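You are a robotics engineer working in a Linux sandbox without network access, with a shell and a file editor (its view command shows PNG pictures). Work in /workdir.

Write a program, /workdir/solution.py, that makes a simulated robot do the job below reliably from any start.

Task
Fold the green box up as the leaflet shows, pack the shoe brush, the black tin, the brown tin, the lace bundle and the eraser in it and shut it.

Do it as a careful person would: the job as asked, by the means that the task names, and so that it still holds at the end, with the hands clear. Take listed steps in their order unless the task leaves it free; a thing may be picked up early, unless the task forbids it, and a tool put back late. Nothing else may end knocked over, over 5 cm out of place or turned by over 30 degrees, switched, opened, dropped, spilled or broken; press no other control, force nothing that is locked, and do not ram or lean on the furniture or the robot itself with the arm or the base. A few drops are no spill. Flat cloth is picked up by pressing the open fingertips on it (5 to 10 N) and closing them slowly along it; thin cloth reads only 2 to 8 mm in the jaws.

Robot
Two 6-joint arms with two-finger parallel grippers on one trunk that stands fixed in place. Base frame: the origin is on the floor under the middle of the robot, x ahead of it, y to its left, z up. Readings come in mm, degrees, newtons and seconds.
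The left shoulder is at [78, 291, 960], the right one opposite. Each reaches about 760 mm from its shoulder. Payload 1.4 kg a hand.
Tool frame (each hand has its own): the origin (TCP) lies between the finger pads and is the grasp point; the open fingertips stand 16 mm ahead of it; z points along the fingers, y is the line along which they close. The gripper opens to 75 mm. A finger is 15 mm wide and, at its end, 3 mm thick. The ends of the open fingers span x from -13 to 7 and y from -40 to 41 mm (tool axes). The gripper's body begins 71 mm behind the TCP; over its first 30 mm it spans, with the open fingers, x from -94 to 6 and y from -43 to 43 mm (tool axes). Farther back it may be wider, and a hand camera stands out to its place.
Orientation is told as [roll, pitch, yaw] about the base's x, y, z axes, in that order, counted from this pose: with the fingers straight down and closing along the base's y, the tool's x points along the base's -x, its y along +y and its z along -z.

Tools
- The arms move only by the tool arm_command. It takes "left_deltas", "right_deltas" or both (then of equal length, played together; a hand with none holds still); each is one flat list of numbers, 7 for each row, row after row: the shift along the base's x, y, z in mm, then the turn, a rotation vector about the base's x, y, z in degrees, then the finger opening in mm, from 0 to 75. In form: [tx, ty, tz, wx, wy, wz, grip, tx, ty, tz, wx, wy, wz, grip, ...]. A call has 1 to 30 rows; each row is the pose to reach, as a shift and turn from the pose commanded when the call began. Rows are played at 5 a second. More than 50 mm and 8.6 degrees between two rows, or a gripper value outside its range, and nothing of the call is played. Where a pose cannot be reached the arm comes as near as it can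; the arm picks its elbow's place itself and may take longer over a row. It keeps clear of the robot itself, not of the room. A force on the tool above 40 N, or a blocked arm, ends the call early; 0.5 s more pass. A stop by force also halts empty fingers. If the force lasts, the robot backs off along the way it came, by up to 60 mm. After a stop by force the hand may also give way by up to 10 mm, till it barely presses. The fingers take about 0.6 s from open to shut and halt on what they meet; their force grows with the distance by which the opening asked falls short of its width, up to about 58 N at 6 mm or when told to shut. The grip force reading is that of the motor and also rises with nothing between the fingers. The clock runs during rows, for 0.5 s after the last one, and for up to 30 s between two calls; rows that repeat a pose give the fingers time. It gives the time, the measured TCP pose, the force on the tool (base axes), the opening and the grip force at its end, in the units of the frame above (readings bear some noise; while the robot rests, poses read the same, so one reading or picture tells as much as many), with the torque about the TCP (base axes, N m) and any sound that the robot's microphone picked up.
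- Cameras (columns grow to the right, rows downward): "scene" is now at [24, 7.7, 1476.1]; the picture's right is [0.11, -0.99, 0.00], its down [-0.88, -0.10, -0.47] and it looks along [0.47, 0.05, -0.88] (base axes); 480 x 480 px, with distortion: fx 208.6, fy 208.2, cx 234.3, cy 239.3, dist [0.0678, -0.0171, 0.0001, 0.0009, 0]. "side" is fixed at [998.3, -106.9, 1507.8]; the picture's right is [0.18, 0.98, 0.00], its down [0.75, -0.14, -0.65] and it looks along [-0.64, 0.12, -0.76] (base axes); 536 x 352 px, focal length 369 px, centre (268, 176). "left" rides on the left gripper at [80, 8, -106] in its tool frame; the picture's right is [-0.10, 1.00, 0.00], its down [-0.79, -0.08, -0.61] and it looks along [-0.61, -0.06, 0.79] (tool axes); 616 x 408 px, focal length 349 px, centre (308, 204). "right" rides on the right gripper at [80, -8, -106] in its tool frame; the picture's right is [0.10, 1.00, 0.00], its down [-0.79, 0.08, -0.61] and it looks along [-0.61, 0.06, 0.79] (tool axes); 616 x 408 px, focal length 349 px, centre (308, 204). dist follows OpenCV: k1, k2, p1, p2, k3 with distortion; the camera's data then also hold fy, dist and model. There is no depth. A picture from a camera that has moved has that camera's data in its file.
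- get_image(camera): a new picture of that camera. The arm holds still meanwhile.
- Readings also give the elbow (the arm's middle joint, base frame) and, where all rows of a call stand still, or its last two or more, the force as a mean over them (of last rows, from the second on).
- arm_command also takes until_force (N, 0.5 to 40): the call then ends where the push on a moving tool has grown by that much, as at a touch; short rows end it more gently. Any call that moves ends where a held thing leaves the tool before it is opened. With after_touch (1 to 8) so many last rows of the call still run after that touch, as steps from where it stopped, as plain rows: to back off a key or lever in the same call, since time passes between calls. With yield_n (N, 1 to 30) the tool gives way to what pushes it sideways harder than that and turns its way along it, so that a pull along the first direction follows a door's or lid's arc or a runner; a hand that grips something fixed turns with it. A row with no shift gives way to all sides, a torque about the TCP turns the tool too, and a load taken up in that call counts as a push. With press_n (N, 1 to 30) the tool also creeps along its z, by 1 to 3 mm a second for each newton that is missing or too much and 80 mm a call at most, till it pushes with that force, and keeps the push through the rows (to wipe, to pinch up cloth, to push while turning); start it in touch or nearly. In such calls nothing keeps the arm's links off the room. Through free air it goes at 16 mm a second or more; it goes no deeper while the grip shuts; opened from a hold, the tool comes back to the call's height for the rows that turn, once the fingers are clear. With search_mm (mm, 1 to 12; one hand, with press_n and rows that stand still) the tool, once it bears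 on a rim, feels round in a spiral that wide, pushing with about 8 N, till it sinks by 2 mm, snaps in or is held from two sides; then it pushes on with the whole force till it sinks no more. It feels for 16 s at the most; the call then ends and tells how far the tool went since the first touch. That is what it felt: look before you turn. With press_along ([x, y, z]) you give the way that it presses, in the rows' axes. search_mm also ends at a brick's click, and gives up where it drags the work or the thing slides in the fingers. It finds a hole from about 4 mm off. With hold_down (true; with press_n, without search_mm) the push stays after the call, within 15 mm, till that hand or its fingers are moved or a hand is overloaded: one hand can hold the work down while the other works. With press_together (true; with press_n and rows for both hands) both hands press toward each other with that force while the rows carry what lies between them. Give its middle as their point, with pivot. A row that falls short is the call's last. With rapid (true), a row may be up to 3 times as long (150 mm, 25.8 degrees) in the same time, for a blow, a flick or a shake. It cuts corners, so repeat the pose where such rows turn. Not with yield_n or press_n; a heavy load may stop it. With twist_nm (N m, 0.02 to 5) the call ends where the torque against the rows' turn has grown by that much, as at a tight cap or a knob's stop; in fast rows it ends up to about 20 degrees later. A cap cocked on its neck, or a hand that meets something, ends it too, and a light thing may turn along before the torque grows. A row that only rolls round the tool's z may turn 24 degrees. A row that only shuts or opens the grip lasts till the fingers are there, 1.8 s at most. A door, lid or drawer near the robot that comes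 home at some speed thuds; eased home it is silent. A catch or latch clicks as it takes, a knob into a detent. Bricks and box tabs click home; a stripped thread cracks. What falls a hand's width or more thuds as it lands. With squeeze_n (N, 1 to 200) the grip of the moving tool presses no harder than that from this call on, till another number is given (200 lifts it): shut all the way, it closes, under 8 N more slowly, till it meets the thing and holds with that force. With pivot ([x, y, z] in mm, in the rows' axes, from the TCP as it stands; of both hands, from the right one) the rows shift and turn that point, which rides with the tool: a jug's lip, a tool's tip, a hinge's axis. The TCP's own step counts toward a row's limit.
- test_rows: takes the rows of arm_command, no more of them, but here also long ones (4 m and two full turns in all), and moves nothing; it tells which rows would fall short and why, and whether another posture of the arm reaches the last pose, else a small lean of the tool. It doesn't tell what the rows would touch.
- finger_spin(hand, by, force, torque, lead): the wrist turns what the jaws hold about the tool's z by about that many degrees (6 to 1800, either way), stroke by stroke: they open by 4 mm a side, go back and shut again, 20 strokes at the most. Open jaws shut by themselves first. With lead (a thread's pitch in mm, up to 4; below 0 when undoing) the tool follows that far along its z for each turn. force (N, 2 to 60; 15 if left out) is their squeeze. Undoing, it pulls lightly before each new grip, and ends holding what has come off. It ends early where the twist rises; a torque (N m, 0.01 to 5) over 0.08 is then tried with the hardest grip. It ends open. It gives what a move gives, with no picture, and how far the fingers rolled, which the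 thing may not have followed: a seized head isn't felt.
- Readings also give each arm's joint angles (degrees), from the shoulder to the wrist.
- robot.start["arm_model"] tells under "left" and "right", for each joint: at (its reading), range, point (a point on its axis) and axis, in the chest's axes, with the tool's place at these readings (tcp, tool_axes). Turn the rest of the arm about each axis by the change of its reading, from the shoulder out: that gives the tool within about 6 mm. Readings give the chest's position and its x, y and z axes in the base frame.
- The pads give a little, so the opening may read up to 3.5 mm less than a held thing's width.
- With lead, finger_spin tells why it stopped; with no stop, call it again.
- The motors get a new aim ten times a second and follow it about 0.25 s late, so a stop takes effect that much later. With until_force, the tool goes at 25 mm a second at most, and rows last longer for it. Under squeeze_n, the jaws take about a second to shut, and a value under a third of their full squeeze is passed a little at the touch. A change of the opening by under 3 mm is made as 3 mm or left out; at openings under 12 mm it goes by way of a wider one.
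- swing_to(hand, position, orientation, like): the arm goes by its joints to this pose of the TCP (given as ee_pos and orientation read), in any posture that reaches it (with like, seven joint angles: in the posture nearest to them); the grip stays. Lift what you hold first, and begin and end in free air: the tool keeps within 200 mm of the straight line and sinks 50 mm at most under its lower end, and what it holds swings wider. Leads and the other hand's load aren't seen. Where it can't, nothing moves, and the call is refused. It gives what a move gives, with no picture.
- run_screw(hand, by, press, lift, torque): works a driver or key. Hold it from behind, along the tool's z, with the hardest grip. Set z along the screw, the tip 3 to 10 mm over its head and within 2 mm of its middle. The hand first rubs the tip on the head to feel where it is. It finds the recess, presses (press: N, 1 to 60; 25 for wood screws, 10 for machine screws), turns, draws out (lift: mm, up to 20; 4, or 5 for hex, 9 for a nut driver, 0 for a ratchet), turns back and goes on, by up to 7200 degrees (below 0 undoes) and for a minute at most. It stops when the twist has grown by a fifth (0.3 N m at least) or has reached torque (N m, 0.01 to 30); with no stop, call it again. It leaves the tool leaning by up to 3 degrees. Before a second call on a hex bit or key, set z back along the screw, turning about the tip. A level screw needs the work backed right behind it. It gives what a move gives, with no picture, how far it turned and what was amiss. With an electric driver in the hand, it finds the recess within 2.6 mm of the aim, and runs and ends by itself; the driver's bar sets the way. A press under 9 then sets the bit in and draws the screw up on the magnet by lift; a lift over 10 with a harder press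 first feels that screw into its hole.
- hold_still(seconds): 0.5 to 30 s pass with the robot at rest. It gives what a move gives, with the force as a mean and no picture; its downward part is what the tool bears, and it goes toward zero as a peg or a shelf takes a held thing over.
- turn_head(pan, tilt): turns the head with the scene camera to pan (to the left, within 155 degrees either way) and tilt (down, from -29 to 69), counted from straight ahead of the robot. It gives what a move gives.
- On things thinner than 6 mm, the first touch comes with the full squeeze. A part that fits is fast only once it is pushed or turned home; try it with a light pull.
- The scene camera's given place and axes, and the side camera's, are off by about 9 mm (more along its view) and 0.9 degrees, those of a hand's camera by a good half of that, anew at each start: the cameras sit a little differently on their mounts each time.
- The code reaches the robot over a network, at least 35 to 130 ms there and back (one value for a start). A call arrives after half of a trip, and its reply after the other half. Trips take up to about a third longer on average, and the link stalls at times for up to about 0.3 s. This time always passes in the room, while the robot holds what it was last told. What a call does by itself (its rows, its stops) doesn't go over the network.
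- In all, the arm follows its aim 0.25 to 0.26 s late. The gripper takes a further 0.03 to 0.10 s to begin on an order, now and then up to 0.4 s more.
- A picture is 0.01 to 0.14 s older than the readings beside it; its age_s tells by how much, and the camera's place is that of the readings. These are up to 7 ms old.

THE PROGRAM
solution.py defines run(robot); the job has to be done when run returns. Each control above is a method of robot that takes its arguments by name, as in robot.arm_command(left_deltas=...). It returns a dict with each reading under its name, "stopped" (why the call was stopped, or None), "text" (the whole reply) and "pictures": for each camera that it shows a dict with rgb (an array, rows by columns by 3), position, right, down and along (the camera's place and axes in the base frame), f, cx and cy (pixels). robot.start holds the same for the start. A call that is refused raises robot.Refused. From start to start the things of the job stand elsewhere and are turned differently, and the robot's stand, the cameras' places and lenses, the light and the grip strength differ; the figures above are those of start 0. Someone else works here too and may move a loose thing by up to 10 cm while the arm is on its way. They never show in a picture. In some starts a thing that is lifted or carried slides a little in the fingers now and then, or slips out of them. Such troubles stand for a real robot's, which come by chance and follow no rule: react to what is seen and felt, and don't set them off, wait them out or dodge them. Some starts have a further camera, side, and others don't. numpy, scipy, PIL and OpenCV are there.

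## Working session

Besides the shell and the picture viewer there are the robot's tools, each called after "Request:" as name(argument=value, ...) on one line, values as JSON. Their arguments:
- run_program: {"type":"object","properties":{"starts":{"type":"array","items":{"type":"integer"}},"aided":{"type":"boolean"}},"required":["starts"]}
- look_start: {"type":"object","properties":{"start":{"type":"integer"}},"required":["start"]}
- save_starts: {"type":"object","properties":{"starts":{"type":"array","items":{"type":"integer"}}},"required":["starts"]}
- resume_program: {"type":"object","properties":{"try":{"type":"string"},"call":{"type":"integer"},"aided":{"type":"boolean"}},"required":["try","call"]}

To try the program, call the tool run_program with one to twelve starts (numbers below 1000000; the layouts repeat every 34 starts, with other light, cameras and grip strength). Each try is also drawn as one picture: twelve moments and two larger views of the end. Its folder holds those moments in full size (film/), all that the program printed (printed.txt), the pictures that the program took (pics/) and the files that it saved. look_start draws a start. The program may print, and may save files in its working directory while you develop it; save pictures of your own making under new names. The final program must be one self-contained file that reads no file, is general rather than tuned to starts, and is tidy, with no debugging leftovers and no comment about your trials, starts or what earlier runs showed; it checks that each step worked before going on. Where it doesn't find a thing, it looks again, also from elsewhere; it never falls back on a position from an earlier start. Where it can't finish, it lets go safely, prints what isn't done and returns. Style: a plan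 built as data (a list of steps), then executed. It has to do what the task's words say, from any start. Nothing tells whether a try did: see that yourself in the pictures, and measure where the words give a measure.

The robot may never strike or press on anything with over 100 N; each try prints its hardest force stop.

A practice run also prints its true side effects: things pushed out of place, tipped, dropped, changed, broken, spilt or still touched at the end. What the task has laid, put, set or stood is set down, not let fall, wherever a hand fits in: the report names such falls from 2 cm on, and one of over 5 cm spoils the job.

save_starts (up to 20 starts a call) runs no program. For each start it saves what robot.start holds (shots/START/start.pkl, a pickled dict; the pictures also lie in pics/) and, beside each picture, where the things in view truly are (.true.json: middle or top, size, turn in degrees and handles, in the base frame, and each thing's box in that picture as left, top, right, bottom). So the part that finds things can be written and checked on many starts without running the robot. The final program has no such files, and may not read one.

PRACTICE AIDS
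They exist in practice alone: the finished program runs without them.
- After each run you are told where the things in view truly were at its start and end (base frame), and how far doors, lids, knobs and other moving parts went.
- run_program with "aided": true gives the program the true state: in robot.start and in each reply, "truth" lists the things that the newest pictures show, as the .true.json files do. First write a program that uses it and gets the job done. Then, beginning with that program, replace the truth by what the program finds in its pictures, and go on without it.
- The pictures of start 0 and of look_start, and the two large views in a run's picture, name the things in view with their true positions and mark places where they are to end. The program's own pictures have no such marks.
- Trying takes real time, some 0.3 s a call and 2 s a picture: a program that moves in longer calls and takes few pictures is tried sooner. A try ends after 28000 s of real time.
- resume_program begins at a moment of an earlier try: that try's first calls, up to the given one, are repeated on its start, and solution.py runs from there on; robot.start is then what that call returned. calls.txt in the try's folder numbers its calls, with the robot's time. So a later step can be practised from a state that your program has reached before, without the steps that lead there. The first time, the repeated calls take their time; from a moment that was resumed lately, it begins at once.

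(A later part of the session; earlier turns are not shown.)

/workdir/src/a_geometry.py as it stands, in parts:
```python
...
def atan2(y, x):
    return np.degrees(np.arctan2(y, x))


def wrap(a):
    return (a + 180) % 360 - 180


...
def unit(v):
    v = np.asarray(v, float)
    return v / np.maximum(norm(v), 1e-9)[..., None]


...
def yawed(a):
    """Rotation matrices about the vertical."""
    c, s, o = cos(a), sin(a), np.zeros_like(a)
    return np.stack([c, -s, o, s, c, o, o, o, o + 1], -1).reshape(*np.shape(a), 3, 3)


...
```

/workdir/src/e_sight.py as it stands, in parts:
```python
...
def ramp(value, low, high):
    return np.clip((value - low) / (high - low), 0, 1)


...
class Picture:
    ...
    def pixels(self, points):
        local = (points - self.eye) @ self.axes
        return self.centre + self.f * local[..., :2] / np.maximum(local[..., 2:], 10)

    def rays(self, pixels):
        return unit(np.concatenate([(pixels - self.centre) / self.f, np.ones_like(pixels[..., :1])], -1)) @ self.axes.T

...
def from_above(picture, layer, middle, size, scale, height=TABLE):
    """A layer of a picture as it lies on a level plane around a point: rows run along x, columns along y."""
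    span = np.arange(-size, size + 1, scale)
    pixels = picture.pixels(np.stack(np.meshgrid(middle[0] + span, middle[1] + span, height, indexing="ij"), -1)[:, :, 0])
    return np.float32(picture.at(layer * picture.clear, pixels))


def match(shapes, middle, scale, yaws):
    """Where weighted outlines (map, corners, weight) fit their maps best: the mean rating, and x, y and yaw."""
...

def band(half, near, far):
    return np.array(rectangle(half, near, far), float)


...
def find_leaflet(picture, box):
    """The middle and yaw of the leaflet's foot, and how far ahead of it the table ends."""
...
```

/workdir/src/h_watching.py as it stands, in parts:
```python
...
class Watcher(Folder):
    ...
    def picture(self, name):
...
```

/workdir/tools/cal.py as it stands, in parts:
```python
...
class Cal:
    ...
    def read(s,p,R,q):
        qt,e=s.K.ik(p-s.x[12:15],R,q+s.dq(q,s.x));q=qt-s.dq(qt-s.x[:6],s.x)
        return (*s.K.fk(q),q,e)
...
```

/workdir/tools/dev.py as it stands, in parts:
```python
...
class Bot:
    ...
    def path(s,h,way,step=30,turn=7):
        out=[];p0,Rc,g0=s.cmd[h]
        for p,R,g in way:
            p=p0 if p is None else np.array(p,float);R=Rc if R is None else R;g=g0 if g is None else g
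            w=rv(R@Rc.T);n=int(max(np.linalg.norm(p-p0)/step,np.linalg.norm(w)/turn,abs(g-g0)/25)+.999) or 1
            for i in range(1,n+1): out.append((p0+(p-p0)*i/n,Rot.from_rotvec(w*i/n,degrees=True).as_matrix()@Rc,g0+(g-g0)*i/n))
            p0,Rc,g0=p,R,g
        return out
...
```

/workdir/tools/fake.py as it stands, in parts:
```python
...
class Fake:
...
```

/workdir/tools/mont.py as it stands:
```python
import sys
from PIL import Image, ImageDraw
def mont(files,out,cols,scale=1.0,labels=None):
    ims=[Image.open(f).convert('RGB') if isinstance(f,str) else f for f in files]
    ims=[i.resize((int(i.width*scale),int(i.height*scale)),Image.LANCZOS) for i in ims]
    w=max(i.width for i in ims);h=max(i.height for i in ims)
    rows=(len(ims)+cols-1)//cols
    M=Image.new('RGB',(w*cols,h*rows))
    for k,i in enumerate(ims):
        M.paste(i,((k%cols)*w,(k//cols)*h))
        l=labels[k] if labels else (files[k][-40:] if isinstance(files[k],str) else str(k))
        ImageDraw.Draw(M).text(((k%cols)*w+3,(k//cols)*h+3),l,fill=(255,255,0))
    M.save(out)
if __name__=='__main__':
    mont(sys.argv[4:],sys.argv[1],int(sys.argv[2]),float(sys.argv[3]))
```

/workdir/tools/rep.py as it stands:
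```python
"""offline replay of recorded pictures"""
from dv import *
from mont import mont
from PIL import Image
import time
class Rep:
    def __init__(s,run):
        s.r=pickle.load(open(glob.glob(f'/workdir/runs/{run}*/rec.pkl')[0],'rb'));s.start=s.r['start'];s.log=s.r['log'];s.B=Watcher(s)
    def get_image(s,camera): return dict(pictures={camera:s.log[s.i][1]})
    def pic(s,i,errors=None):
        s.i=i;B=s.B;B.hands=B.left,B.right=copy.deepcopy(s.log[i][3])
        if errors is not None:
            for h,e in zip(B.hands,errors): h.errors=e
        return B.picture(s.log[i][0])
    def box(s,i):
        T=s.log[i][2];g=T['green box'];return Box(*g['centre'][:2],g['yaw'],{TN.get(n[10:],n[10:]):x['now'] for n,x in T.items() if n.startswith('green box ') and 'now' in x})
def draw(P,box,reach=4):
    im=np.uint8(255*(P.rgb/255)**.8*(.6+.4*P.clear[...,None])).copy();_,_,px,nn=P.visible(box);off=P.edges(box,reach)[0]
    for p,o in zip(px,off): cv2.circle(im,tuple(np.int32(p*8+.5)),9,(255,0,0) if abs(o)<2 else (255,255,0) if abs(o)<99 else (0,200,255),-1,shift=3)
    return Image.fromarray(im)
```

```bash
cd /workdir; ls runs | tail -12; ls runs/068_start5 runs/068_start5/film; tail -8 runs/068_start5/calls.txt | cut -c1-250; cat runs/068_start5/printed.txt | tail -5; for s in 0 7 8 14 20 27 33; do echo $s; tail -2 runs/068_start$s/printed.txt | cut -c1-200; done
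```

```text
065_start12
066_start12
067_start12
067_start5
068_start0
068_start14
068_start20
068_start27
068_start33
068_start5
068_start7
068_start8
runs/068_start5:
calls.txt
film
film.png
pics
printed.txt
rec.pkl
solution.py

runs/068_start5/film:
00_0s.png
01_6s.png
02_14s.png
03_29s.png
04_41s.png
05_56s.png
06_63s.png
07_76s.png
08_91s.png
09_106s.png
10_112s.png
11_119s.png
49 102.9 s get_image
50 106.3 s arm_command
51 107.3 s arm_command
52 107.4 s get_image
53 112.1 s arm_command
54 113.1 s arm_command
55 113.3 s get_image
56 118.8 s arm_command
    self.play({hand: [(a, grip, np.zeros(6)) for a in path]})
    ~~~~~~~~~^^^^^^^^^^^^^^^^^^^^^^^^^^^^^^^^^^^^^^^^^^^^^^^^
  File "/workdir/src/d_motion.py", line 136, in play
    raise Trouble(f"a move was cut short: {stopped or short[0]}")
dv.Trouble: a move was cut short: stopped in row 16 (right hand): the arm was blocked; the commanded pose is now the measured one
0
    raise Trouble("the arms could not be measured on the blank")
dv.Trouble: the arms could not be measured on the blank
7
    raise Trouble(f"a move was cut short: {stopped or short[0]}")
dv.Trouble: a move was cut short: stopped in row 18 (right hand): the arm was blocked; the commanded pose is now the measured one
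8
box [-0.3  0.6 -0.4] 6.246470457 20 [ 26.  121.1 387. ]
14
    raise Trouble(f"a move was cut short: {stopped or short[0]}")
dv.Trouble: a move was cut short: stopped in row 15 (right hand): the arm was blocked; the commanded pose is now the measured one
20
    raise Trouble(f"a move was cut short: {stopped or short[0]}")
dv.Trouble: a move was cut short: stopped in row 12 (right hand): the arm was blocked; the commanded pose is now the measured one
27
    raise Trouble(f"a move was cut short: {stopped or short[0]}")
dv.Trouble: a move was cut short: stopped in row 13 (right hand): the force on the tool passed its limit at 40 N (the readings are from after the stop); the commanded pose is now the measured one
33
    raise Trouble(f"a move was cut short: {stopped or short[0]}")
dv.Trouble: a move was cut short: stopped in row 21 (right hand): the arm was blocked (hand on something outside); the commanded pose is now the measured one
```

```bash
cd /workdir; python3 - <<'E'
import sys,glob;sys.path.insert(0,'tools')
from mont import mont
F=[sorted(glob.glob(f'runs/068_start{s}/film/*.png'))[-1] for s in (5,7,14,20,27,33)]
from PIL import Image
print(Image.open(F[0]).size)
mont(F,'v/a.png',3,.8)
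E
```

```text
(640, 400)
```

View /workdir/v/a.png

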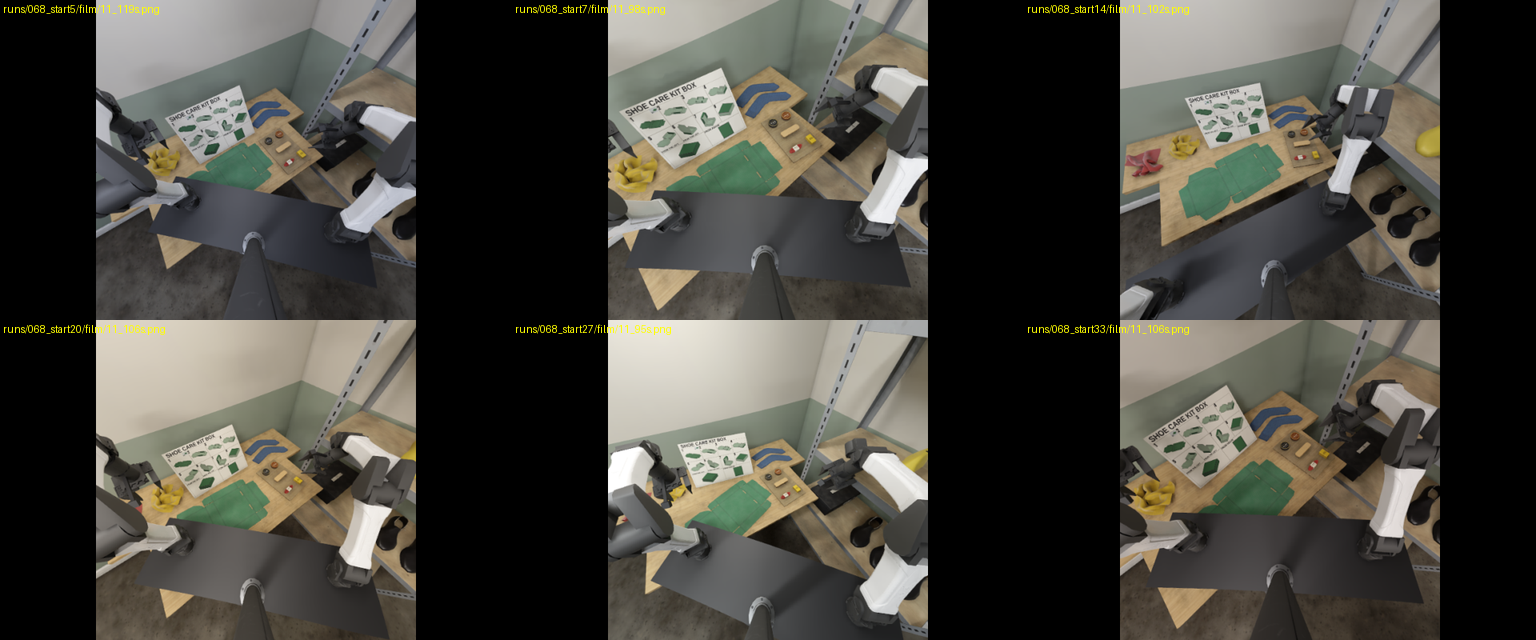

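```bash
cd /workdir; cat > /tmp/t.py <<'E'
import sys;sys.path.insert(0,'/workdir/tools')
from rep import *
ims=[]
for s in (0,5,7,14,27,33):
    R=Rep(f'068_start{s}');st=R.r['state'];R.B.head=st['head']
    idx=[i for i,l in enumerate(R.log) if l[0]=='scene'];print(s,[(l[0][0]) for l in R.log],idx)
    P=R.pic(idx[1]);ims.append(Image.fromarray(P.rgb))
    if s==5:
        for k,v in R.log[-1][2].items():
            if not k.startswith('green box '): print(k,{a:b for a,b in v.items() if a not in('name','box')})
mont(ims,'v/a.png',3,1.2)
E
python3 /tmp/t.py
```

```text
0 ['s', 'l', 'l', 'l', 'l', 'l', 'l', 'l', 'l', 'l', 'r', 'r', 'r', 'r', 'r', 'r', 'r', 'r', 'r', 's', 's', 'l', 'l', 'l', 'l', 'l', 'l', 'l', 'l', 'l', 'r', 'r', 'r', 'r', 'r', 'r', 'r', 'r', 'r', 's', 's', 'l', 'l', 'l', 'l', 'l', 'l', 'l', 'l', 'l', 'r', 'r', 'r', 'r', 'r', 'r', 'r', 'r', 'r', 's'] [0, 19, 20, 39, 40, 59]
5 ['s', 'l', 'l', 'l', 'l', 'l', 'l', 'l', 'l', 'r', 'r', 'r', 'r', 'r', 'r', 'r', 'r', 'r', 's'] [0, 18]
green box {'centre': [292.0, 162.0, 741.0], 'size': [203.0, 183.0, 3.0], 'yaw': 47.0, 'tilt': 0, 'foot_top_z': [740.0, 743.0]}
shoe brush {'centre': [493.0, -93.0, 760.0], 'size': [110.0, 34.0, 23.0], 'yaw': -44.0, 'tilt': 0, 'foot_top_z': [749.0, 772.0]}
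black tin {'centre': [527.0, 6.0, 759.0], 'size': [55.0, 55.0, 20.0], 'yaw': -44.0, 'tilt': 0, 'foot_top_z': [749.0, 769.0]}
brown tin {'centre': [592.0, -56.0, 759.0], 'size': [55.0, 55.0, 20.0], 'yaw': -44.0, 'tilt': 0, 'foot_top_z': [749.0, 769.0]}
lace bundle {'centre': [395.0, -137.0, 758.0], 'size': [74.0, 24.0, 17.0], 'yaw': -44.0, 'tilt': 0, 'foot_top_z': [749.0, 766.0]}
eraser {'centre': [466.0, -205.0, 759.0], 'size': [30.0, 50.0, 20.0], 'yaw': -44.0, 'tilt': 0, 'foot_top_z': [749.0, 769.0]}
yellow duster {'centre': [264.0, 631.0, 756.0], 'corners': [[302.0, 736.0, 741.0], [201.0, 685.0, 742.0], [182.0, 555.0, 741.0], [337.0, 555.0, 760.0]], 'top_z': 789.0, 'own_corners': [[302.0, 736.0, 741.0], [363.0, 638.0, 741.0], [342.0, 566.0, 771.0], [182.0, 555.0, 741.0]], 'lies_open': 0.36}
box leaflet {'centre': [504.0, 326.0, 873.0], 'size': [420.0, 193.0, 265.0], 'yaw': -44.0, 'tilt': 0, 'foot_top_z': [740.0, 1005.0]}
red flannel {'centre': [80.0, 725.0, 758.0], 'corners': [[208.0, 746.0, 741.0], [76.0, 853.0, 754.0], [3.0, 722.0, 741.0], [107.0, 632.0, 749.0]], 'top_z': 792.0, 'own_corners': [[3.0, 722.0, 741.0], [101.0, 668.0, 741.0], [208.0, 746.0, 741.0], [40.0, 842.0, 741.0]], 'lies_open': 0.35}
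goods board {'centre': [490.0, -97.0, 744.0], 'size': [190.0, 300.0, 9.0], 'yaw': -44.0, 'tilt': 0, 'foot_top_z': [740.0, 749.0]}
7 ['s', 'l', 'l', 'l', 'l', 'l', 'l', 'l', 'l', 'l', 'r', 'r', 'r', 'r', 'r', 'r', 'r', 'r', 's'] [0, 18]
14 ['s', 'l', 'l', 'l', 'l', 'l', 'l', 'l', 'l', 'l', 'r', 'r', 'r', 'r', 'r', 'r', 'r', 'r', 'r', 's'] [0, 19]
27 ['s', 'l', 'l', 'l', 'l', 'l', 'l', 'l', 'l', 'l', 'r', 'r', 'r', 'r', 'r', 'r', 'r', 'r', 'r', 's'] [0, 19]
33 ['s', 'l', 'l', 'l', 'l', 'l', 'l', 'l', 'l', 'r', 'r', 'r', 'r', 'r', 'r', 'r', 'r', 'r', 's'] [0, 18]
```

View /workdir/v/a.png

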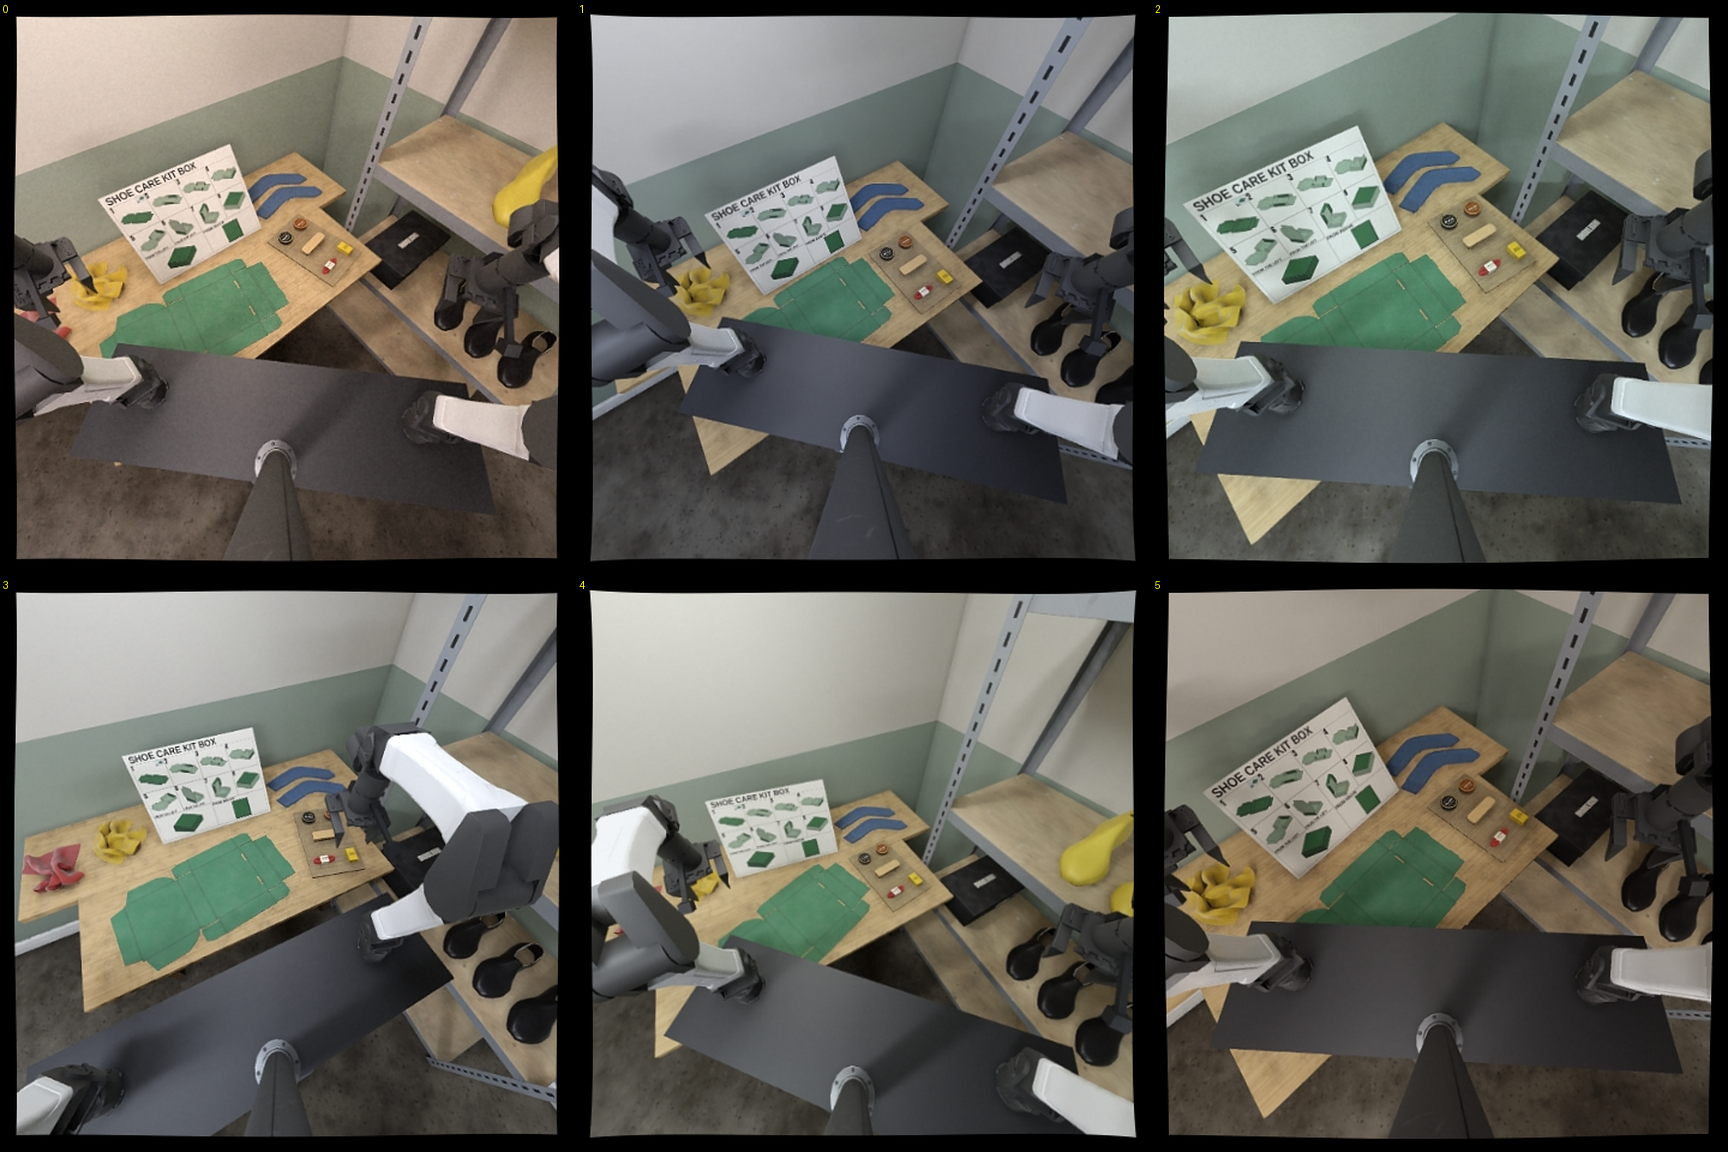

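```bash
cd /workdir; cat > /tmp/t.py <<'E'
import sys,json;sys.path.insert(0,'/workdir/tools')
from rep import *
from fake import Fake
for n in range(34):
    T={x['name']:x for x in Fake(n).start['truth']}
    if 'box leaflet' not in T or 'goods board' not in T: print(n,list(T));continue
    l,b,g=T['box leaflet'],T['goods board'],T['green box'];A=rot(l['yaw']*Z)
    f=lambda p:np.round((np.array(p)-l['centre'])@A)[:2]
    print(n,l['yaw'],l['size'],f(b['centre']),b['yaw']-l['yaw'],b['size'],'box',f(g['centre']),g['yaw']-l['yaw'],'rob',f([0,0,0]),[f(T[k]['centre']) for k in T if k.startswith(('yellow d','red f'))])
E
python3 /tmp/t.py | sed 's/array//g; s/\.0//g; s/  */ /g'
```

```text
0 ['green box', 'shoe brush', 'green box inside', 'black tin', 'brown tin', 'lace bundle', 'eraser', 'green box left side', 'green box left front ear', 'green box front wall', 'green box wall top', 'green box inner wall', 'green box left back ear', 'green box back wall', 'green box right side', 'green box right front ear']
1 ['green box', 'shoe brush', 'green box inside', 'black tin', 'brown tin', 'lace bundle', 'eraser', 'green box left side', 'green box back wall', 'green box left back ear', 'green box front wall', 'green box left front ear', 'green box wall top', 'green box right side', 'green box right back ear', 'green box inner wall']
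2 ['green box', 'shoe brush', 'green box inside', 'black tin', 'brown tin', 'lace bundle', 'eraser', 'green box front wall', 'green box left side', 'green box wall top', 'green box left front ear', 'green box back wall', 'green box right side', 'green box inner wall', 'green box left back ear', 'green box right front ear']
3 ['green box', 'shoe brush', 'green box inside', 'black tin', 'brown tin', 'lace bundle', 'eraser', 'green box back wall', 'green box left side', 'green box left back ear', 'yellow left-foot shoe last', 'green box front wall', 'green box right side', 'green box left front ear', 'green box right back ear', 'green box lid']
4 ['green box', 'shoe brush', 'green box inside', 'black tin', 'brown tin', 'lace bundle', 'eraser', 'green box left side', 'green box left back ear', 'green box back wall', 'green box left front ear', 'green box left lid wing', 'green box front wall', 'green box lid', 'green box wall top', 'green box right side']
5 ['green box', 'shoe brush', 'green box inside', 'black tin', 'brown tin', 'lace bundle', 'eraser', 'green box left front ear', 'goods board', 'green box front wall', 'green box inner wall', 'green box left side', 'green box wall top', 'green box right side', 'green box back wall', 'green box right front ear']
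6 ['green box', 'shoe brush', 'green box inside', 'black tin', 'brown tin', 'lace bundle', 'eraser', 'green box front wall', 'green box wall top', 'green box inner wall', 'green box left front ear', 'green box right front ear', 'green box left side', 'green box right side', 'goods board', 'green box back wall']
7 ['green box', 'shoe brush', 'green box inside', 'black tin', 'brown tin', 'lace bundle', 'eraser', 'green box front wall', 'green box wall top', 'green box inner wall', 'green box right side', 'green box left side', 'green box right front ear', 'green box left front ear', 'green box back wall', 'goods board']
8 ['green box', 'shoe brush', 'green box inside', 'black tin', 'brown tin', 'lace bundle', 'eraser', 'green box right side', 'green box right front ear', 'green box front wall', 'green box wall top', 'green box right back ear', 'green box inner wall', 'green box back wall', 'yellow left-foot shoe last', 'yellow right-foot shoe last']
9 ['green box', 'shoe brush', 'green box inside', 'black tin', 'brown tin', 'lace bundle', 'eraser', 'green box right side', 'green box back wall', 'green box front wall', 'green box right back ear', 'green box right front ear', 'green box wall top', 'green box left side', 'green box inner wall', 'green box left back ear']
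10 ['green box', 'shoe brush', 'green box inside', 'black tin', 'brown tin', 'lace bundle', 'eraser', 'green box front wall', 'green box wall top', 'green box left side', 'green box left front ear', 'green box inner wall', 'green box right side', 'green box back wall', 'green box right front ear', 'green box left back ear']
11 ['green box', 'shoe brush', 'green box inside', 'black tin', 'brown tin', 'lace bundle', 'eraser', 'green box front wall', 'green box right side', 'green box wall top', 'green box left side', 'green box back wall', 'green box inner wall', 'green box right front ear', 'green box left front ear', 'green box right back ear']
12 ['green box', 'shoe brush', 'green box inside', 'black tin', 'brown tin', 'lace bundle', 'eraser', 'green box left side', 'green box back wall', 'green box left back ear', 'green box left front ear', 'green box front wall', 'green box right side', 'green box right back ear', 'green box lid', 'green box wall top']
13 ['green box', 'shoe brush', 'green box inside', 'black tin', 'brown tin', 'lace bundle', 'eraser', 'green box left side', 'green box left back ear', 'green box back wall', 'green box left front ear', 'green box front wall', 'green box wall top', 'green box inner wall', 'green box right side', 'green box left lid wing']
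14 ['green box', 'shoe brush', 'green box inside', 'black tin', 'brown tin', 'lace bundle', 'eraser', 'green box left side', 'green box left back ear', 'green box left front ear', 'green box back wall', 'green box left lid wing', 'yellow right-foot shoe last', 'green box front wall', 'green box lid', 'green box wall top']
15 ['green box', 'shoe brush', 'green box inside', 'black tin', 'brown tin', 'lace bundle', 'eraser', 'green box front wall', 'green box wall top', 'green box inner wall', 'green box left front ear', 'green box right front ear', 'green box left side', 'green box right side', 'yellow left-foot shoe last', 'green box back wall']
16 ['green box', 'shoe brush', 'green box inside', 'black tin', 'brown tin', 'lace bundle', 'eraser', 'green box left side', 'green box front wall', 'green box back wall', 'green box left front ear', 'green box left back ear', 'green box wall top', 'green box right side', 'green box inner wall', 'green box right front ear']
17 ['green box', 'shoe brush', 'green box inside', 'black tin', 'brown tin', 'lace bundle', 'eraser', 'green box left side', 'green box left front ear', 'green box front wall', 'green box wall top', 'green box inner wall', 'green box left back ear', 'green box back wall', 'green box right side', 'green box right front ear']
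18 ['green box', 'shoe brush', 'green box inside', 'black tin', 'brown tin', 'lace bundle', 'eraser', 'green box front wall', 'green box right side', 'green box wall top', 'green box back wall', 'green box right front ear', 'green box left side', 'green box inner wall', 'green box left front ear', 'green box right back ear']
19 ['green box', 'shoe brush', 'green box inside', 'black tin', 'brown tin', 'lace bundle', 'eraser', 'green box back wall', 'green box right side', 'green box left side', 'green box front wall', 'green box right back ear', 'green box left front ear', 'green box left back ear', 'green box wall top', 'green box right front ear']
20 ['green box', 'shoe brush', 'green box inside', 'black tin', 'brown tin', 'lace bundle', 'eraser', 'green box right side', 'green box front wall', 'green box right front ear', 'green box wall top', 'green box back wall', 'green box inner wall', 'green box right back ear', 'green box left side', 'box leaflet']
21 ['green box', 'shoe brush', 'green box inside', 'black tin', 'brown tin', 'lace bundle', 'eraser', 'green box front wall', 'green box wall top', 'green box inner wall', 'green box right side', 'green box right front ear', 'green box left side', 'green box left front ear', 'green box back wall', 'green box right back ear']
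22 ['green box', 'shoe brush', 'green box inside', 'black tin', 'brown tin', 'lace bundle', 'eraser', 'green box left side', 'green box left front ear', 'green box front wall', 'green box wall top', 'green box left back ear', 'green box inner wall', 'green box back wall', 'green box right side', 'green box right front ear']
23 ['green box', 'shoe brush', 'green box inside', 'black tin', 'brown tin', 'lace bundle', 'eraser', 'green box left side', 'green box left back ear', 'green box back wall', 'yellow left-foot shoe last', 'green box left front ear', 'green box front wall', 'green box left lid wing', 'yellow right-foot shoe last', 'green box lid']
24 ['green box', 'shoe brush', 'green box inside', 'black tin', 'brown tin', 'lace bundle', 'eraser', 'green box left front ear', 'green box right side', 'green box back wall', 'green box front wall', 'green box left side', 'green box wall top', 'green box right back ear', 'green box right front ear', 'green box inner wall']
25 ['green box', 'shoe brush', 'green box inside', 'black tin', 'brown tin', 'lace bundle', 'eraser', 'green box left side', 'green box left back ear', 'green box back wall', 'green box left front ear', 'green box front wall', 'green box left lid wing', 'green box lid', 'green box right side', 'green box wall top']
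26 ['green box', 'shoe brush', 'green box inside', 'black tin', 'brown tin', 'lace bundle', 'eraser', 'green box left front ear', 'green box left side', 'green box front wall', 'green box back wall', 'green box wall top', 'green box left back ear', 'green box inner wall', 'green box right side', 'goods board']
27 ['green box', 'shoe brush', 'green box inside', 'black tin', 'brown tin', 'lace bundle', 'eraser', 'green box left side', 'green box back wall', 'green box left back ear', 'green box front wall', 'green box left front ear', 'yellow left-foot shoe last', 'green box wall top', 'green box right side', 'green box inner wall']
28 ['green box', 'shoe brush', 'green box inside', 'black tin', 'brown tin', 'lace bundle', 'eraser', 'green box left front ear', 'green box left side', 'green box front wall', 'green box wall top', 'green box back wall', 'green box left back ear', 'green box inner wall', 'green box right side', 'green box right front ear']
29 ['green box', 'shoe brush', 'green box inside', 'black tin', 'brown tin', 'lace bundle', 'eraser', 'green box right side', 'green box front wall', 'yellow left-foot shoe last', 'yellow right-foot shoe last', 'green box right front ear', 'green box wall top', 'green box back wall', 'green box right back ear', 'green box inner wall']
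30 ['green box', 'shoe brush', 'green box inside', 'black tin', 'brown tin', 'lace bundle', 'eraser', 'green box front wall', 'green box left side', 'green box wall top', 'green box back wall', 'green box right side', 'green box left front ear', 'green box inner wall', 'green box right front ear', 'green box left back ear']
31 ['green box', 'shoe brush', 'green box inside', 'black tin', 'brown tin', 'lace bundle', 'eraser', 'green box left back ear', 'green box left side', 'green box back wall', 'green box left lid wing', 'green box left front ear', 'green box lid', 'green box front wall', 'green box right back ear', 'green box right side']
32 ['green box', 'shoe brush', 'green box inside', 'black tin', 'brown tin', 'lace bundle', 'eraser', 'green box back wall', 'green box left side', 'green box left back ear', 'green box front wall', 'green box right side', 'green box left front ear', 'green box right back ear', 'green box lid', 'green box wall top']
33 ['green box', 'shoe brush', 'green box inside', 'black tin', 'brown tin', 'lace bundle', 'eraser', 'green box left side', 'green box left front ear', 'green box front wall', 'green box wall top', 'green box left back ear', 'green box back wall', 'green box inner wall', 'yellow right-foot shoe last', 'green box right side']
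```

```bash
cd /workdir; cat > /tmp/t.py <<'E'
import sys,json;sys.path.insert(0,'/workdir/tools')
from rep import *
ims=[]
for s in ('068_start5','068_start7','068_start8','068_start14','068_start20','068_start27','068_start33','067_start12','068_start0'):
    R=Rep(s);st=R.r['state'];R.B.head=st['head'];idx=[i for i,l in enumerate(R.log) if l[0]=='scene'];P=R.pic(idx[1]);T=R.log[-1][2]
    rt,foot,depth=find_leaflet(P,R.box(0));A=rot(foot[2]*Z);o=np.r_[foot[:2],0]
    f=lambda p:np.round((np.array(p)-o)@A)[:2].astype(int)
    print(s[4:],round(rt,2),foot.round(),depth,*[(k[-5:],f(T[k]['centre']).tolist(),round(wrap(T[k].get('yaw',0)-foot[2]))) for k in('box leaflet','goods board','yellow duster','shoe brush','green box') if k in T],f([0,0,0]))
    if len(ims)<8 and s[-2:] in('t5','t7','14','27'):
        for z in(740,1031):
            g=np.stack(np.meshgrid(np.arange(-500,1100,2.5),np.arange(300,-800,-2.5),z),-1)[:,:,0]@A.T+o;px=P.pixels(g).astype(np.float32)
            im=cv2.remap(P.rgb,px[...,0],px[...,1],1)
            for k in range(0,640,40): im[::8,k]=(255,0,0) if k==200 else (0,0,255)
            for k in range(0,440,40): im[k,::8]=(255,0,0) if k==120 else (0,0,255)
            ims.append(Image.fromarray(im))
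mont(ims,'v/a.png',2,1.)
E
python3 /tmp/t.py
```

```text
start5 0.71 [ 424.  574. -129.] 360.0 ('aflet', [143, 218], 85) ('board', [482, 472], 85) ('uster', [56, -160], 129) ('brush', [477, 472], 85) ('n box', [404, 155], 176) [713  29]
start7 0.81 [442. 292. -51.] 390.0 ('aflet', [-12, 85], 1) ('board', [371, -179], -2) ('uster', [-376, 74], 51) ('brush', [371, -174], -2) ('n box', [9, -218], 90) [ -49 -527]
start8 0.66 [457. 405. -49.] 446.0 ('aflet', [-4, 79], 0) ('board', [345, -216], -169) ('brush', [346, -221], -169) ('n box', [-8, -259], 87) [   4 -611]
start14 0.77 [ 694. -104.  -92.] 446.0 ('aflet', [-4, 85], 0) ('board', [343, -223], -12) ('brush', [345, -218], -12) ('n box', [-39, -246], 100) [ -80 -697]
start20 0.72 [491. 286. -42.] 478.0 ('aflet', [-7, 80], 0) ('board', [311, -247], 5) ('uster', [-349, 104], 42) ('brush', [311, -242], 5) ('n box', [-61, -215], 85) [-177 -540]
start27 0.58 [537. 479. -54.] 444.0 ('aflet', [6, 65], 0) ('board', [374, -206], 15) ('brush', [372, -201], 15) ('n box', [54, -264], 118) [  67 -716]
start33 0.76 [487. 284. -38.] 506.0 ('aflet', [-7, 93], 0) ('board', [296, -274], -2) ('uster', [-388, 139], 38) ('brush', [297, -269], -2) ('n box', [-71, -236], 90) [-213 -522]
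start12 0.77 [535. 241. -47.] 440.0 ('aflet', [19, 88], -2) ('board', [328, -239], -2) ('uster', [-370, 70], 47) ('brush', [328, -234], -2) ('n box', [-16, -253], 86) [-187 -556]
start0 0.64 [ 530.  609. -133.] 502.0 ('aflet', [123, 225], 87) ('uster', [67, -156], 133) ('brush', [426, 517], 100) ('n box', [412, 114], 170) [807  25]
```

View /workdir/v/a.png

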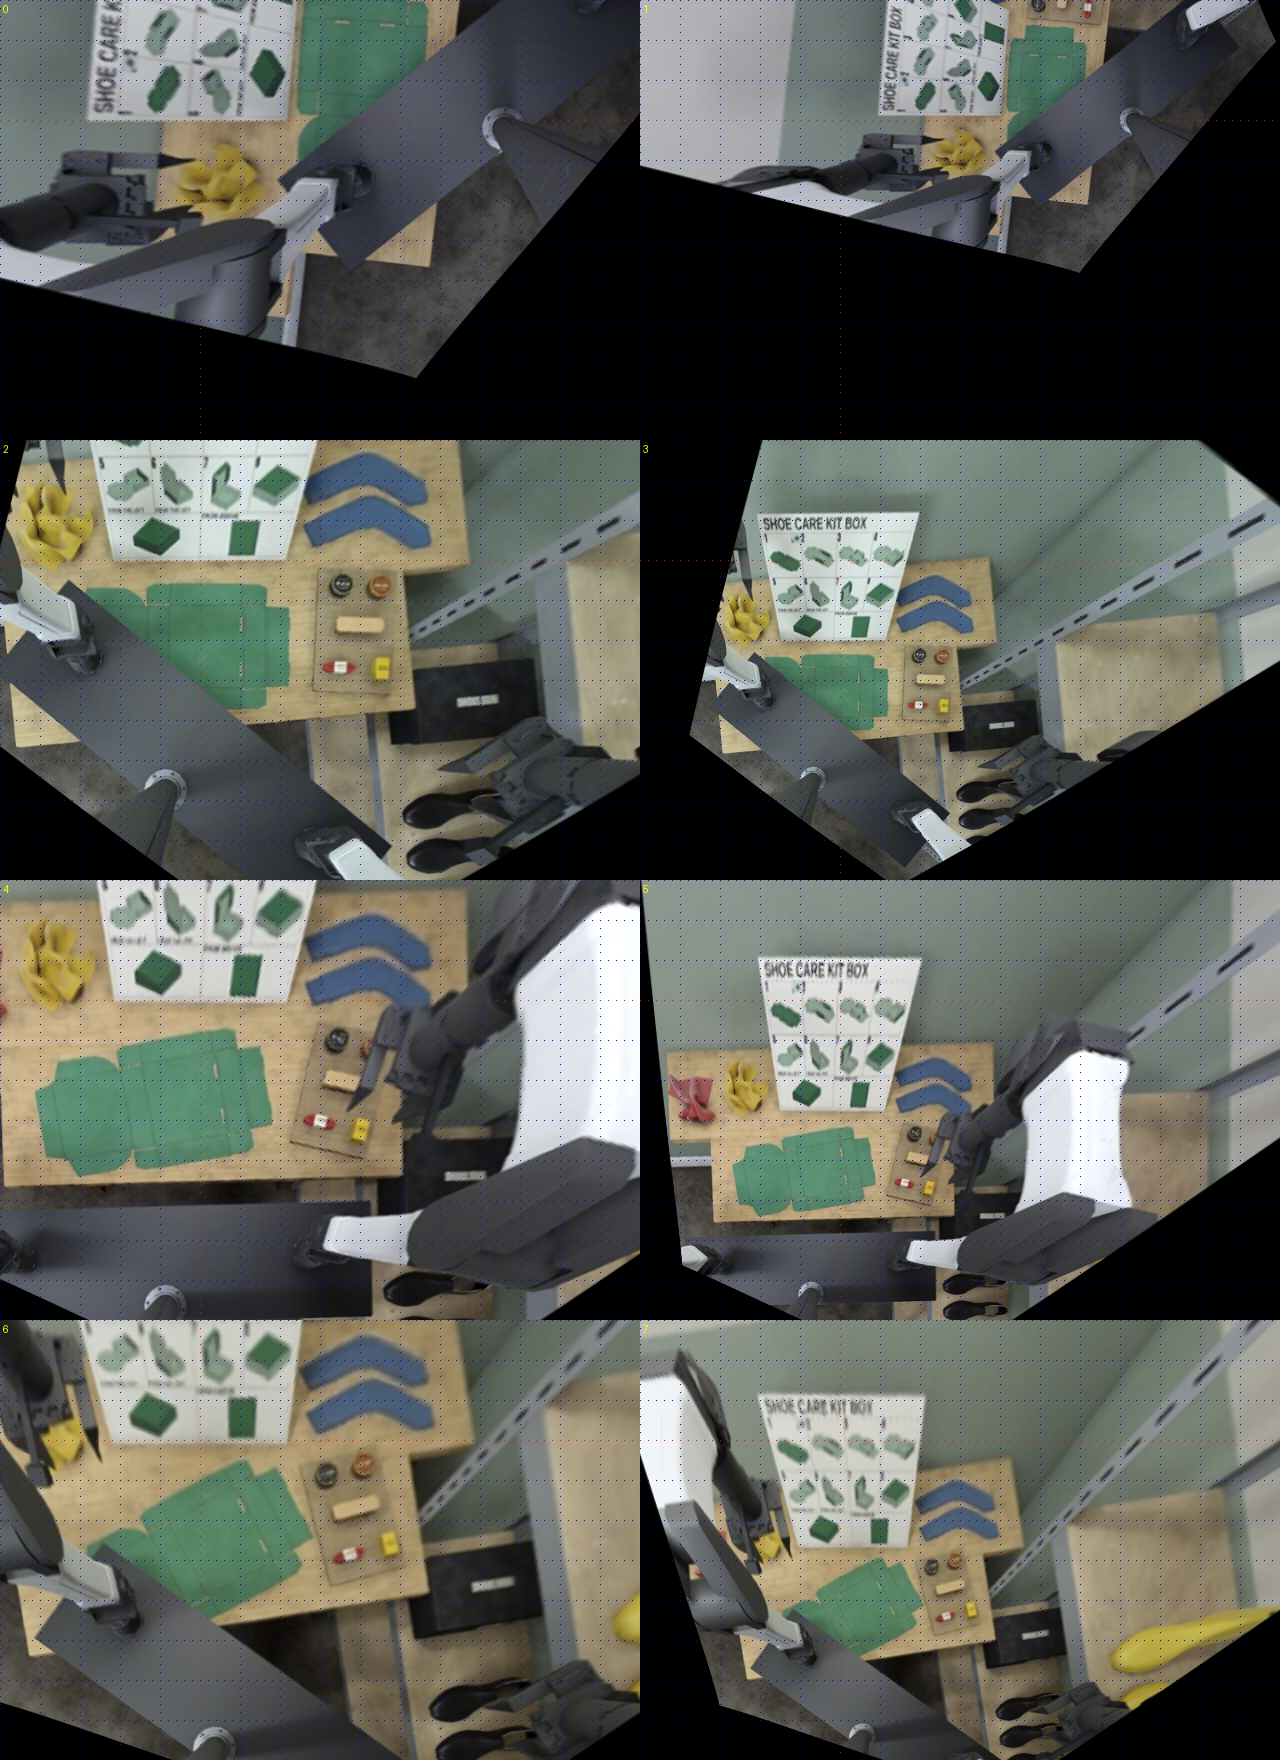

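```bash
cd /workdir; python3 - <<'E'
s=open('src/e_sight.py').read()
i=s.index('def band(');
s=s[:i]+'''def band(a, b, width):
    """A level strip along the line from a to b, on its left side or, with a width below 0, on its right."""
    a, b = np.array([a, b], float)
    side = width * unit(b - a)[::-1] * [-1, 1]
    return np.array([a, b, b + side, a + side])


def find_blank(picture):
    middle = np.array([400, 100.])
    green = from_above(picture, 2 * picture.green - 1, middle, 600, 6)
    rating, where = match([(green, panel[3], 1) for panel in PANELS.values()], middle, 6, np.arange(0, 360, 6.))
    return Box(*where) if rating > .25 else None


# The table's own axes begin at its near right corner and run to the right and away from the robot.
TABLE_OUTLINE = np.array([(-1000, 0), (0, 0), (0, 345), (165, 345), (165, 645), (-200, 645)])


def woodiness(picture):
    r, g, b = picture.colours
    return ramp(r - b, .16, .32) * ramp(g, -.6, -.3)


def find_table(picture, near):
    """The place and the axes of the table's near right corner."""
    wood = from_above(picture, 2 * woodiness(picture) - 1, near, 1000, 5)
    strips = [(wood, band(a, b, 25 * side), side) for side in (-1, 1) for a, b in zip(TABLE_OUTLINE, TABLE_OUTLINE[1:])]
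    rating, (x, y, yaw) = match(strips, near, 5, np.arange(-130, 20, 3.))
    return rating, np.array([x, y, TABLE]), yawed(yaw)


def find_leaflet(picture, corner, axes):
    """The place and the axes of the middle of the leaflet's foot."""
    r, g, b = picture.colours
    near = corner + axes @ [-500, 400, 0]
    white, wood = (from_above(picture, 2 * layer - 1, near, 360, 4)
                   for layer in (ramp(r - b, .25, .12) * ramp(g, -.1, .1), woodiness(picture)))
    foot = band((-210, 0), (210, 0), 30)
    x, y, yaw = match([(wood, band((-240, -22), (240, -22), 60), 1), (white, foot, 1), (wood, foot, -1)],
                      near, 4, atan2(axes[1, 0], axes[0, 0]) + np.arange(-21, 22, 3.))[1]
    return np.array([x, y, TABLE]), yawed(yaw)
'''
open('src/e_sight.py','w').write(s)
E
cat > /tmp/t.py <<'E'
import sys,json;sys.path.insert(0,'/workdir/tools')
from rep import *
ims=[]
for s in ('068_start5','068_start7','068_start8','068_start14','068_start20','068_start27','068_start33','067_start12','068_start0'):
    R=Rep(s);st=R.r['state'];R.B.head=st['head'];idx=[i for i,l in enumerate(R.log) if l[0]=='scene'];P=R.pic(idx[1]);T=R.log[-1][2]
    t=time.time();rt,o,A=find_table(P,R.box(0).origin);lf,LA=find_leaflet(P,o,A);yaw=atan2(A[1,0],A[0,0])
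    f=lambda p:np.round((np.array(p)-o)@A)[:2].astype(int)
    print(s[4:],round(rt,2),round(yaw),f(lf),round(atan2(LA[1,0],LA[0,0])-yaw),*[(k[-5:],f(T[k]['centre']).tolist(),round(wrap(T[k].get('yaw',0)-yaw))) for k in('box leaflet','goods board','yellow duster','green box') if k in T],f([0,0,0]),round(time.time()-t,1))
    g=np.stack(np.meshgrid(np.arange(-1100,400,3),np.arange(750,-200,-3),0),-1)[:,:,0]@A.T+o;px=P.pixels(g).astype(np.float32)
    im=cv2.remap(P.rgb,px[...,0],px[...,1],1);Q=lambda p:np.int32((p*[1,-1]+[1100,750])/3)
    cv2.polylines(im,[Q(TABLE_OUTLINE),Q(np.array([f(lf+LA[:,0]*210),f(lf-LA[:,0]*210)]))],False,(255,0,0))
    pp=P.pixels(o+np.array([(25,-500,291),(25,170,291),(400,170,291),(25,170,291),(25,170,0),(25,170,700)])@A.T);rr=P.rays(pp);w=P.eye+rr*((740-P.eye[2])/rr[:,2:]);cv2.polylines(im,[Q(((w-o)@A)[:5,:2])],False,(0,0,255))
    ims.append(Image.fromarray(im))
mont(ims,'v/a.png',3,1.)
E
python3 /tmp/t.py
```

```text
start5 0.47 -45 [-477  400] 1 ('aflet', [-479, 489], 1) ('board', [-187, 182], 1) ('uster', [-864, 532], 45) ('n box', [-511, 223], 92) [-600  -99] 0.6
start7 0.42 -46 [-506  423] -5 ('aflet', [-507, 507], -4) ('board', [-149, 210], -7) ('uster', [-870, 529], 46) ('n box', [-513, 203], 85) [-599 -100] 0.6
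start8 0.39 -46 [-521  465] -4 ('aflet', [-517, 543], -3) ('board', [-182, 232], -172) ('n box', [-538, 206], 84) [-543 -146] 0.6
start14 0.36 -90 [-492  444] -2 ('aflet', [-492, 531], -2) ('board', [-153, 213], -14) ('n box', [-536, 201], 98) [-589 -249] 0.6
start20 0.36 -45 [-520  454] 4 ('aflet', [-533, 534], 3) ('board', [-194, 229], 8) ('uster', [-876, 535], 45) ('n box', [-567, 236], 88) [-662  -96] 0.6
start27 0.44 -45 [-508  465] -8 ('aflet', [-495, 529], -9) ('board', [-173, 204], 6) ('n box', [-498, 196], 109) [-555 -253] 0.6
start33 0.39 -45 [-469  454] 7 ('aflet', [-482, 547], 7) ('board', [-132, 224], 5) ('uster', [-866, 541], 45) ('n box', [-500, 212], 97) [-602  -90] 0.6
start12 0.4 -44 [-477  451] -3 ('aflet', [-454, 537], -5) ('board', [-163, 193], -5) ('uster', [-843, 539], 44) ('n box', [-506, 198], 83) [-693  -96] 0.6
start0 0.44 -45 [-449  394] -1 ('aflet', [-429, 500], -1) ('uster', [-812, 542], 45) ('n box', [-530, 207], 82) [-605 -191] 0.6
```

View /workdir/v/a.png

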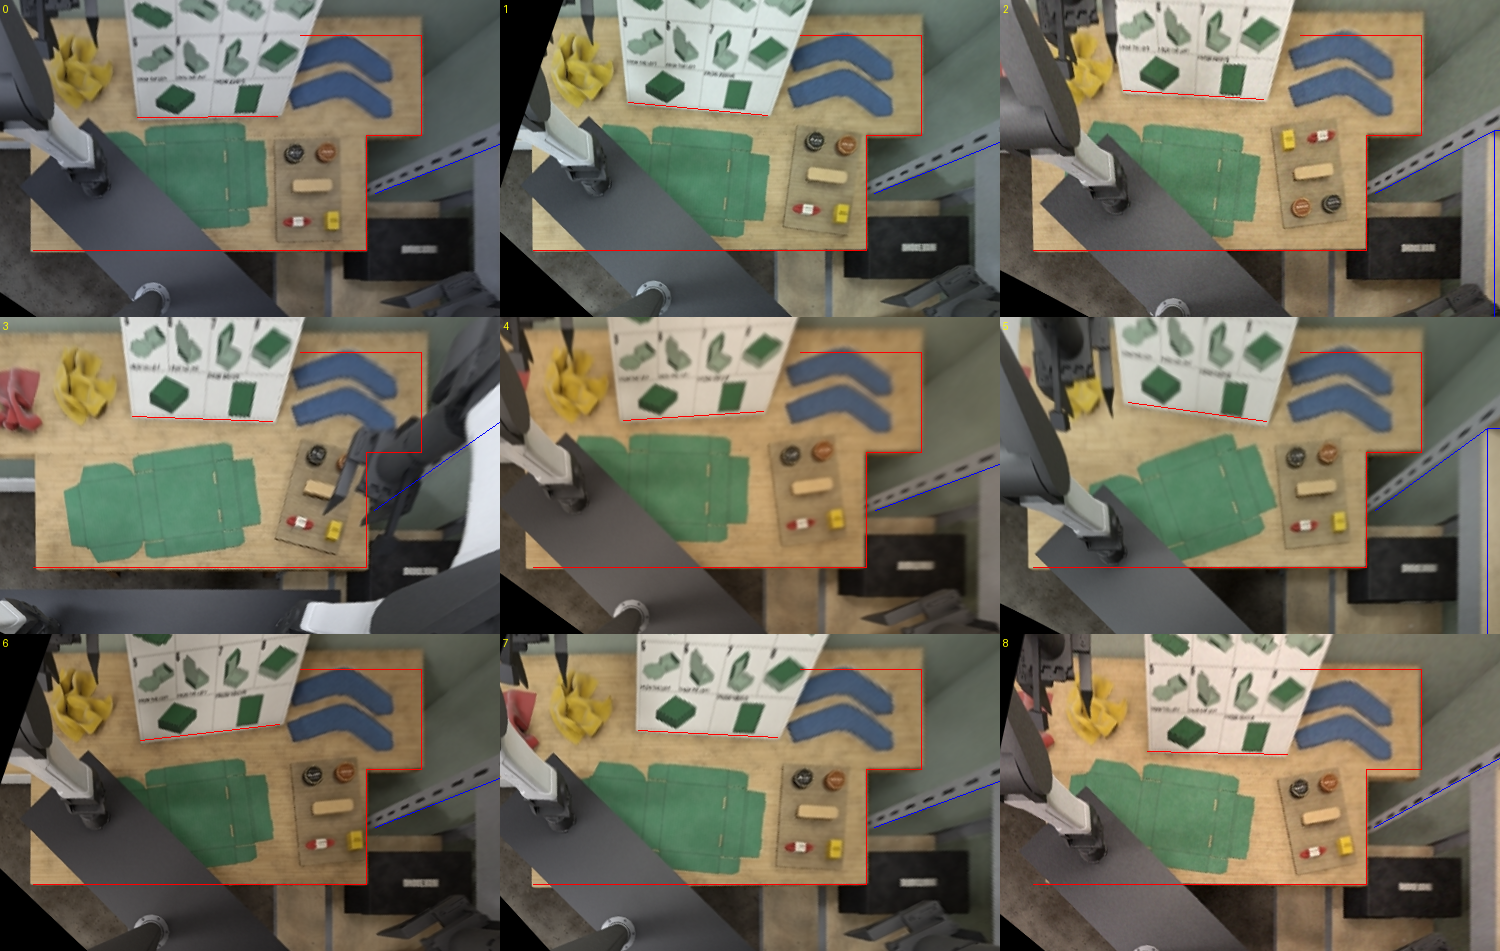

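```bash
cd /workdir; sed -i 's/(165, 645), (-200, 645)/(165, 715), (-100, 715)/' src/e_sight.py; cat > /tmp/t.py <<'E'
import sys,json;sys.path.insert(0,'/workdir/tools')
from rep import *
ims=[]
for s,k in (('068_start8',[-3,-2,-1]),('067_start12',[-2,-1]),('068_start7',[-1]),('068_start27',[-1]),('068_start5',[-2,-1])):
    R=Rep(s)
    for i in k: print(s,R.log[i][0],end=';');ims.append(Image.fromarray(R.log[i][1]['rgb']))
mont(ims,'v/a.png',3,.9)
E
python3 /tmp/t.py
```

```text
068_start8 right;068_start8 right;068_start8 right;067_start12 right;067_start12 right;068_start7 scene;068_start27 scene;068_start5 right;068_start5 scene;
```

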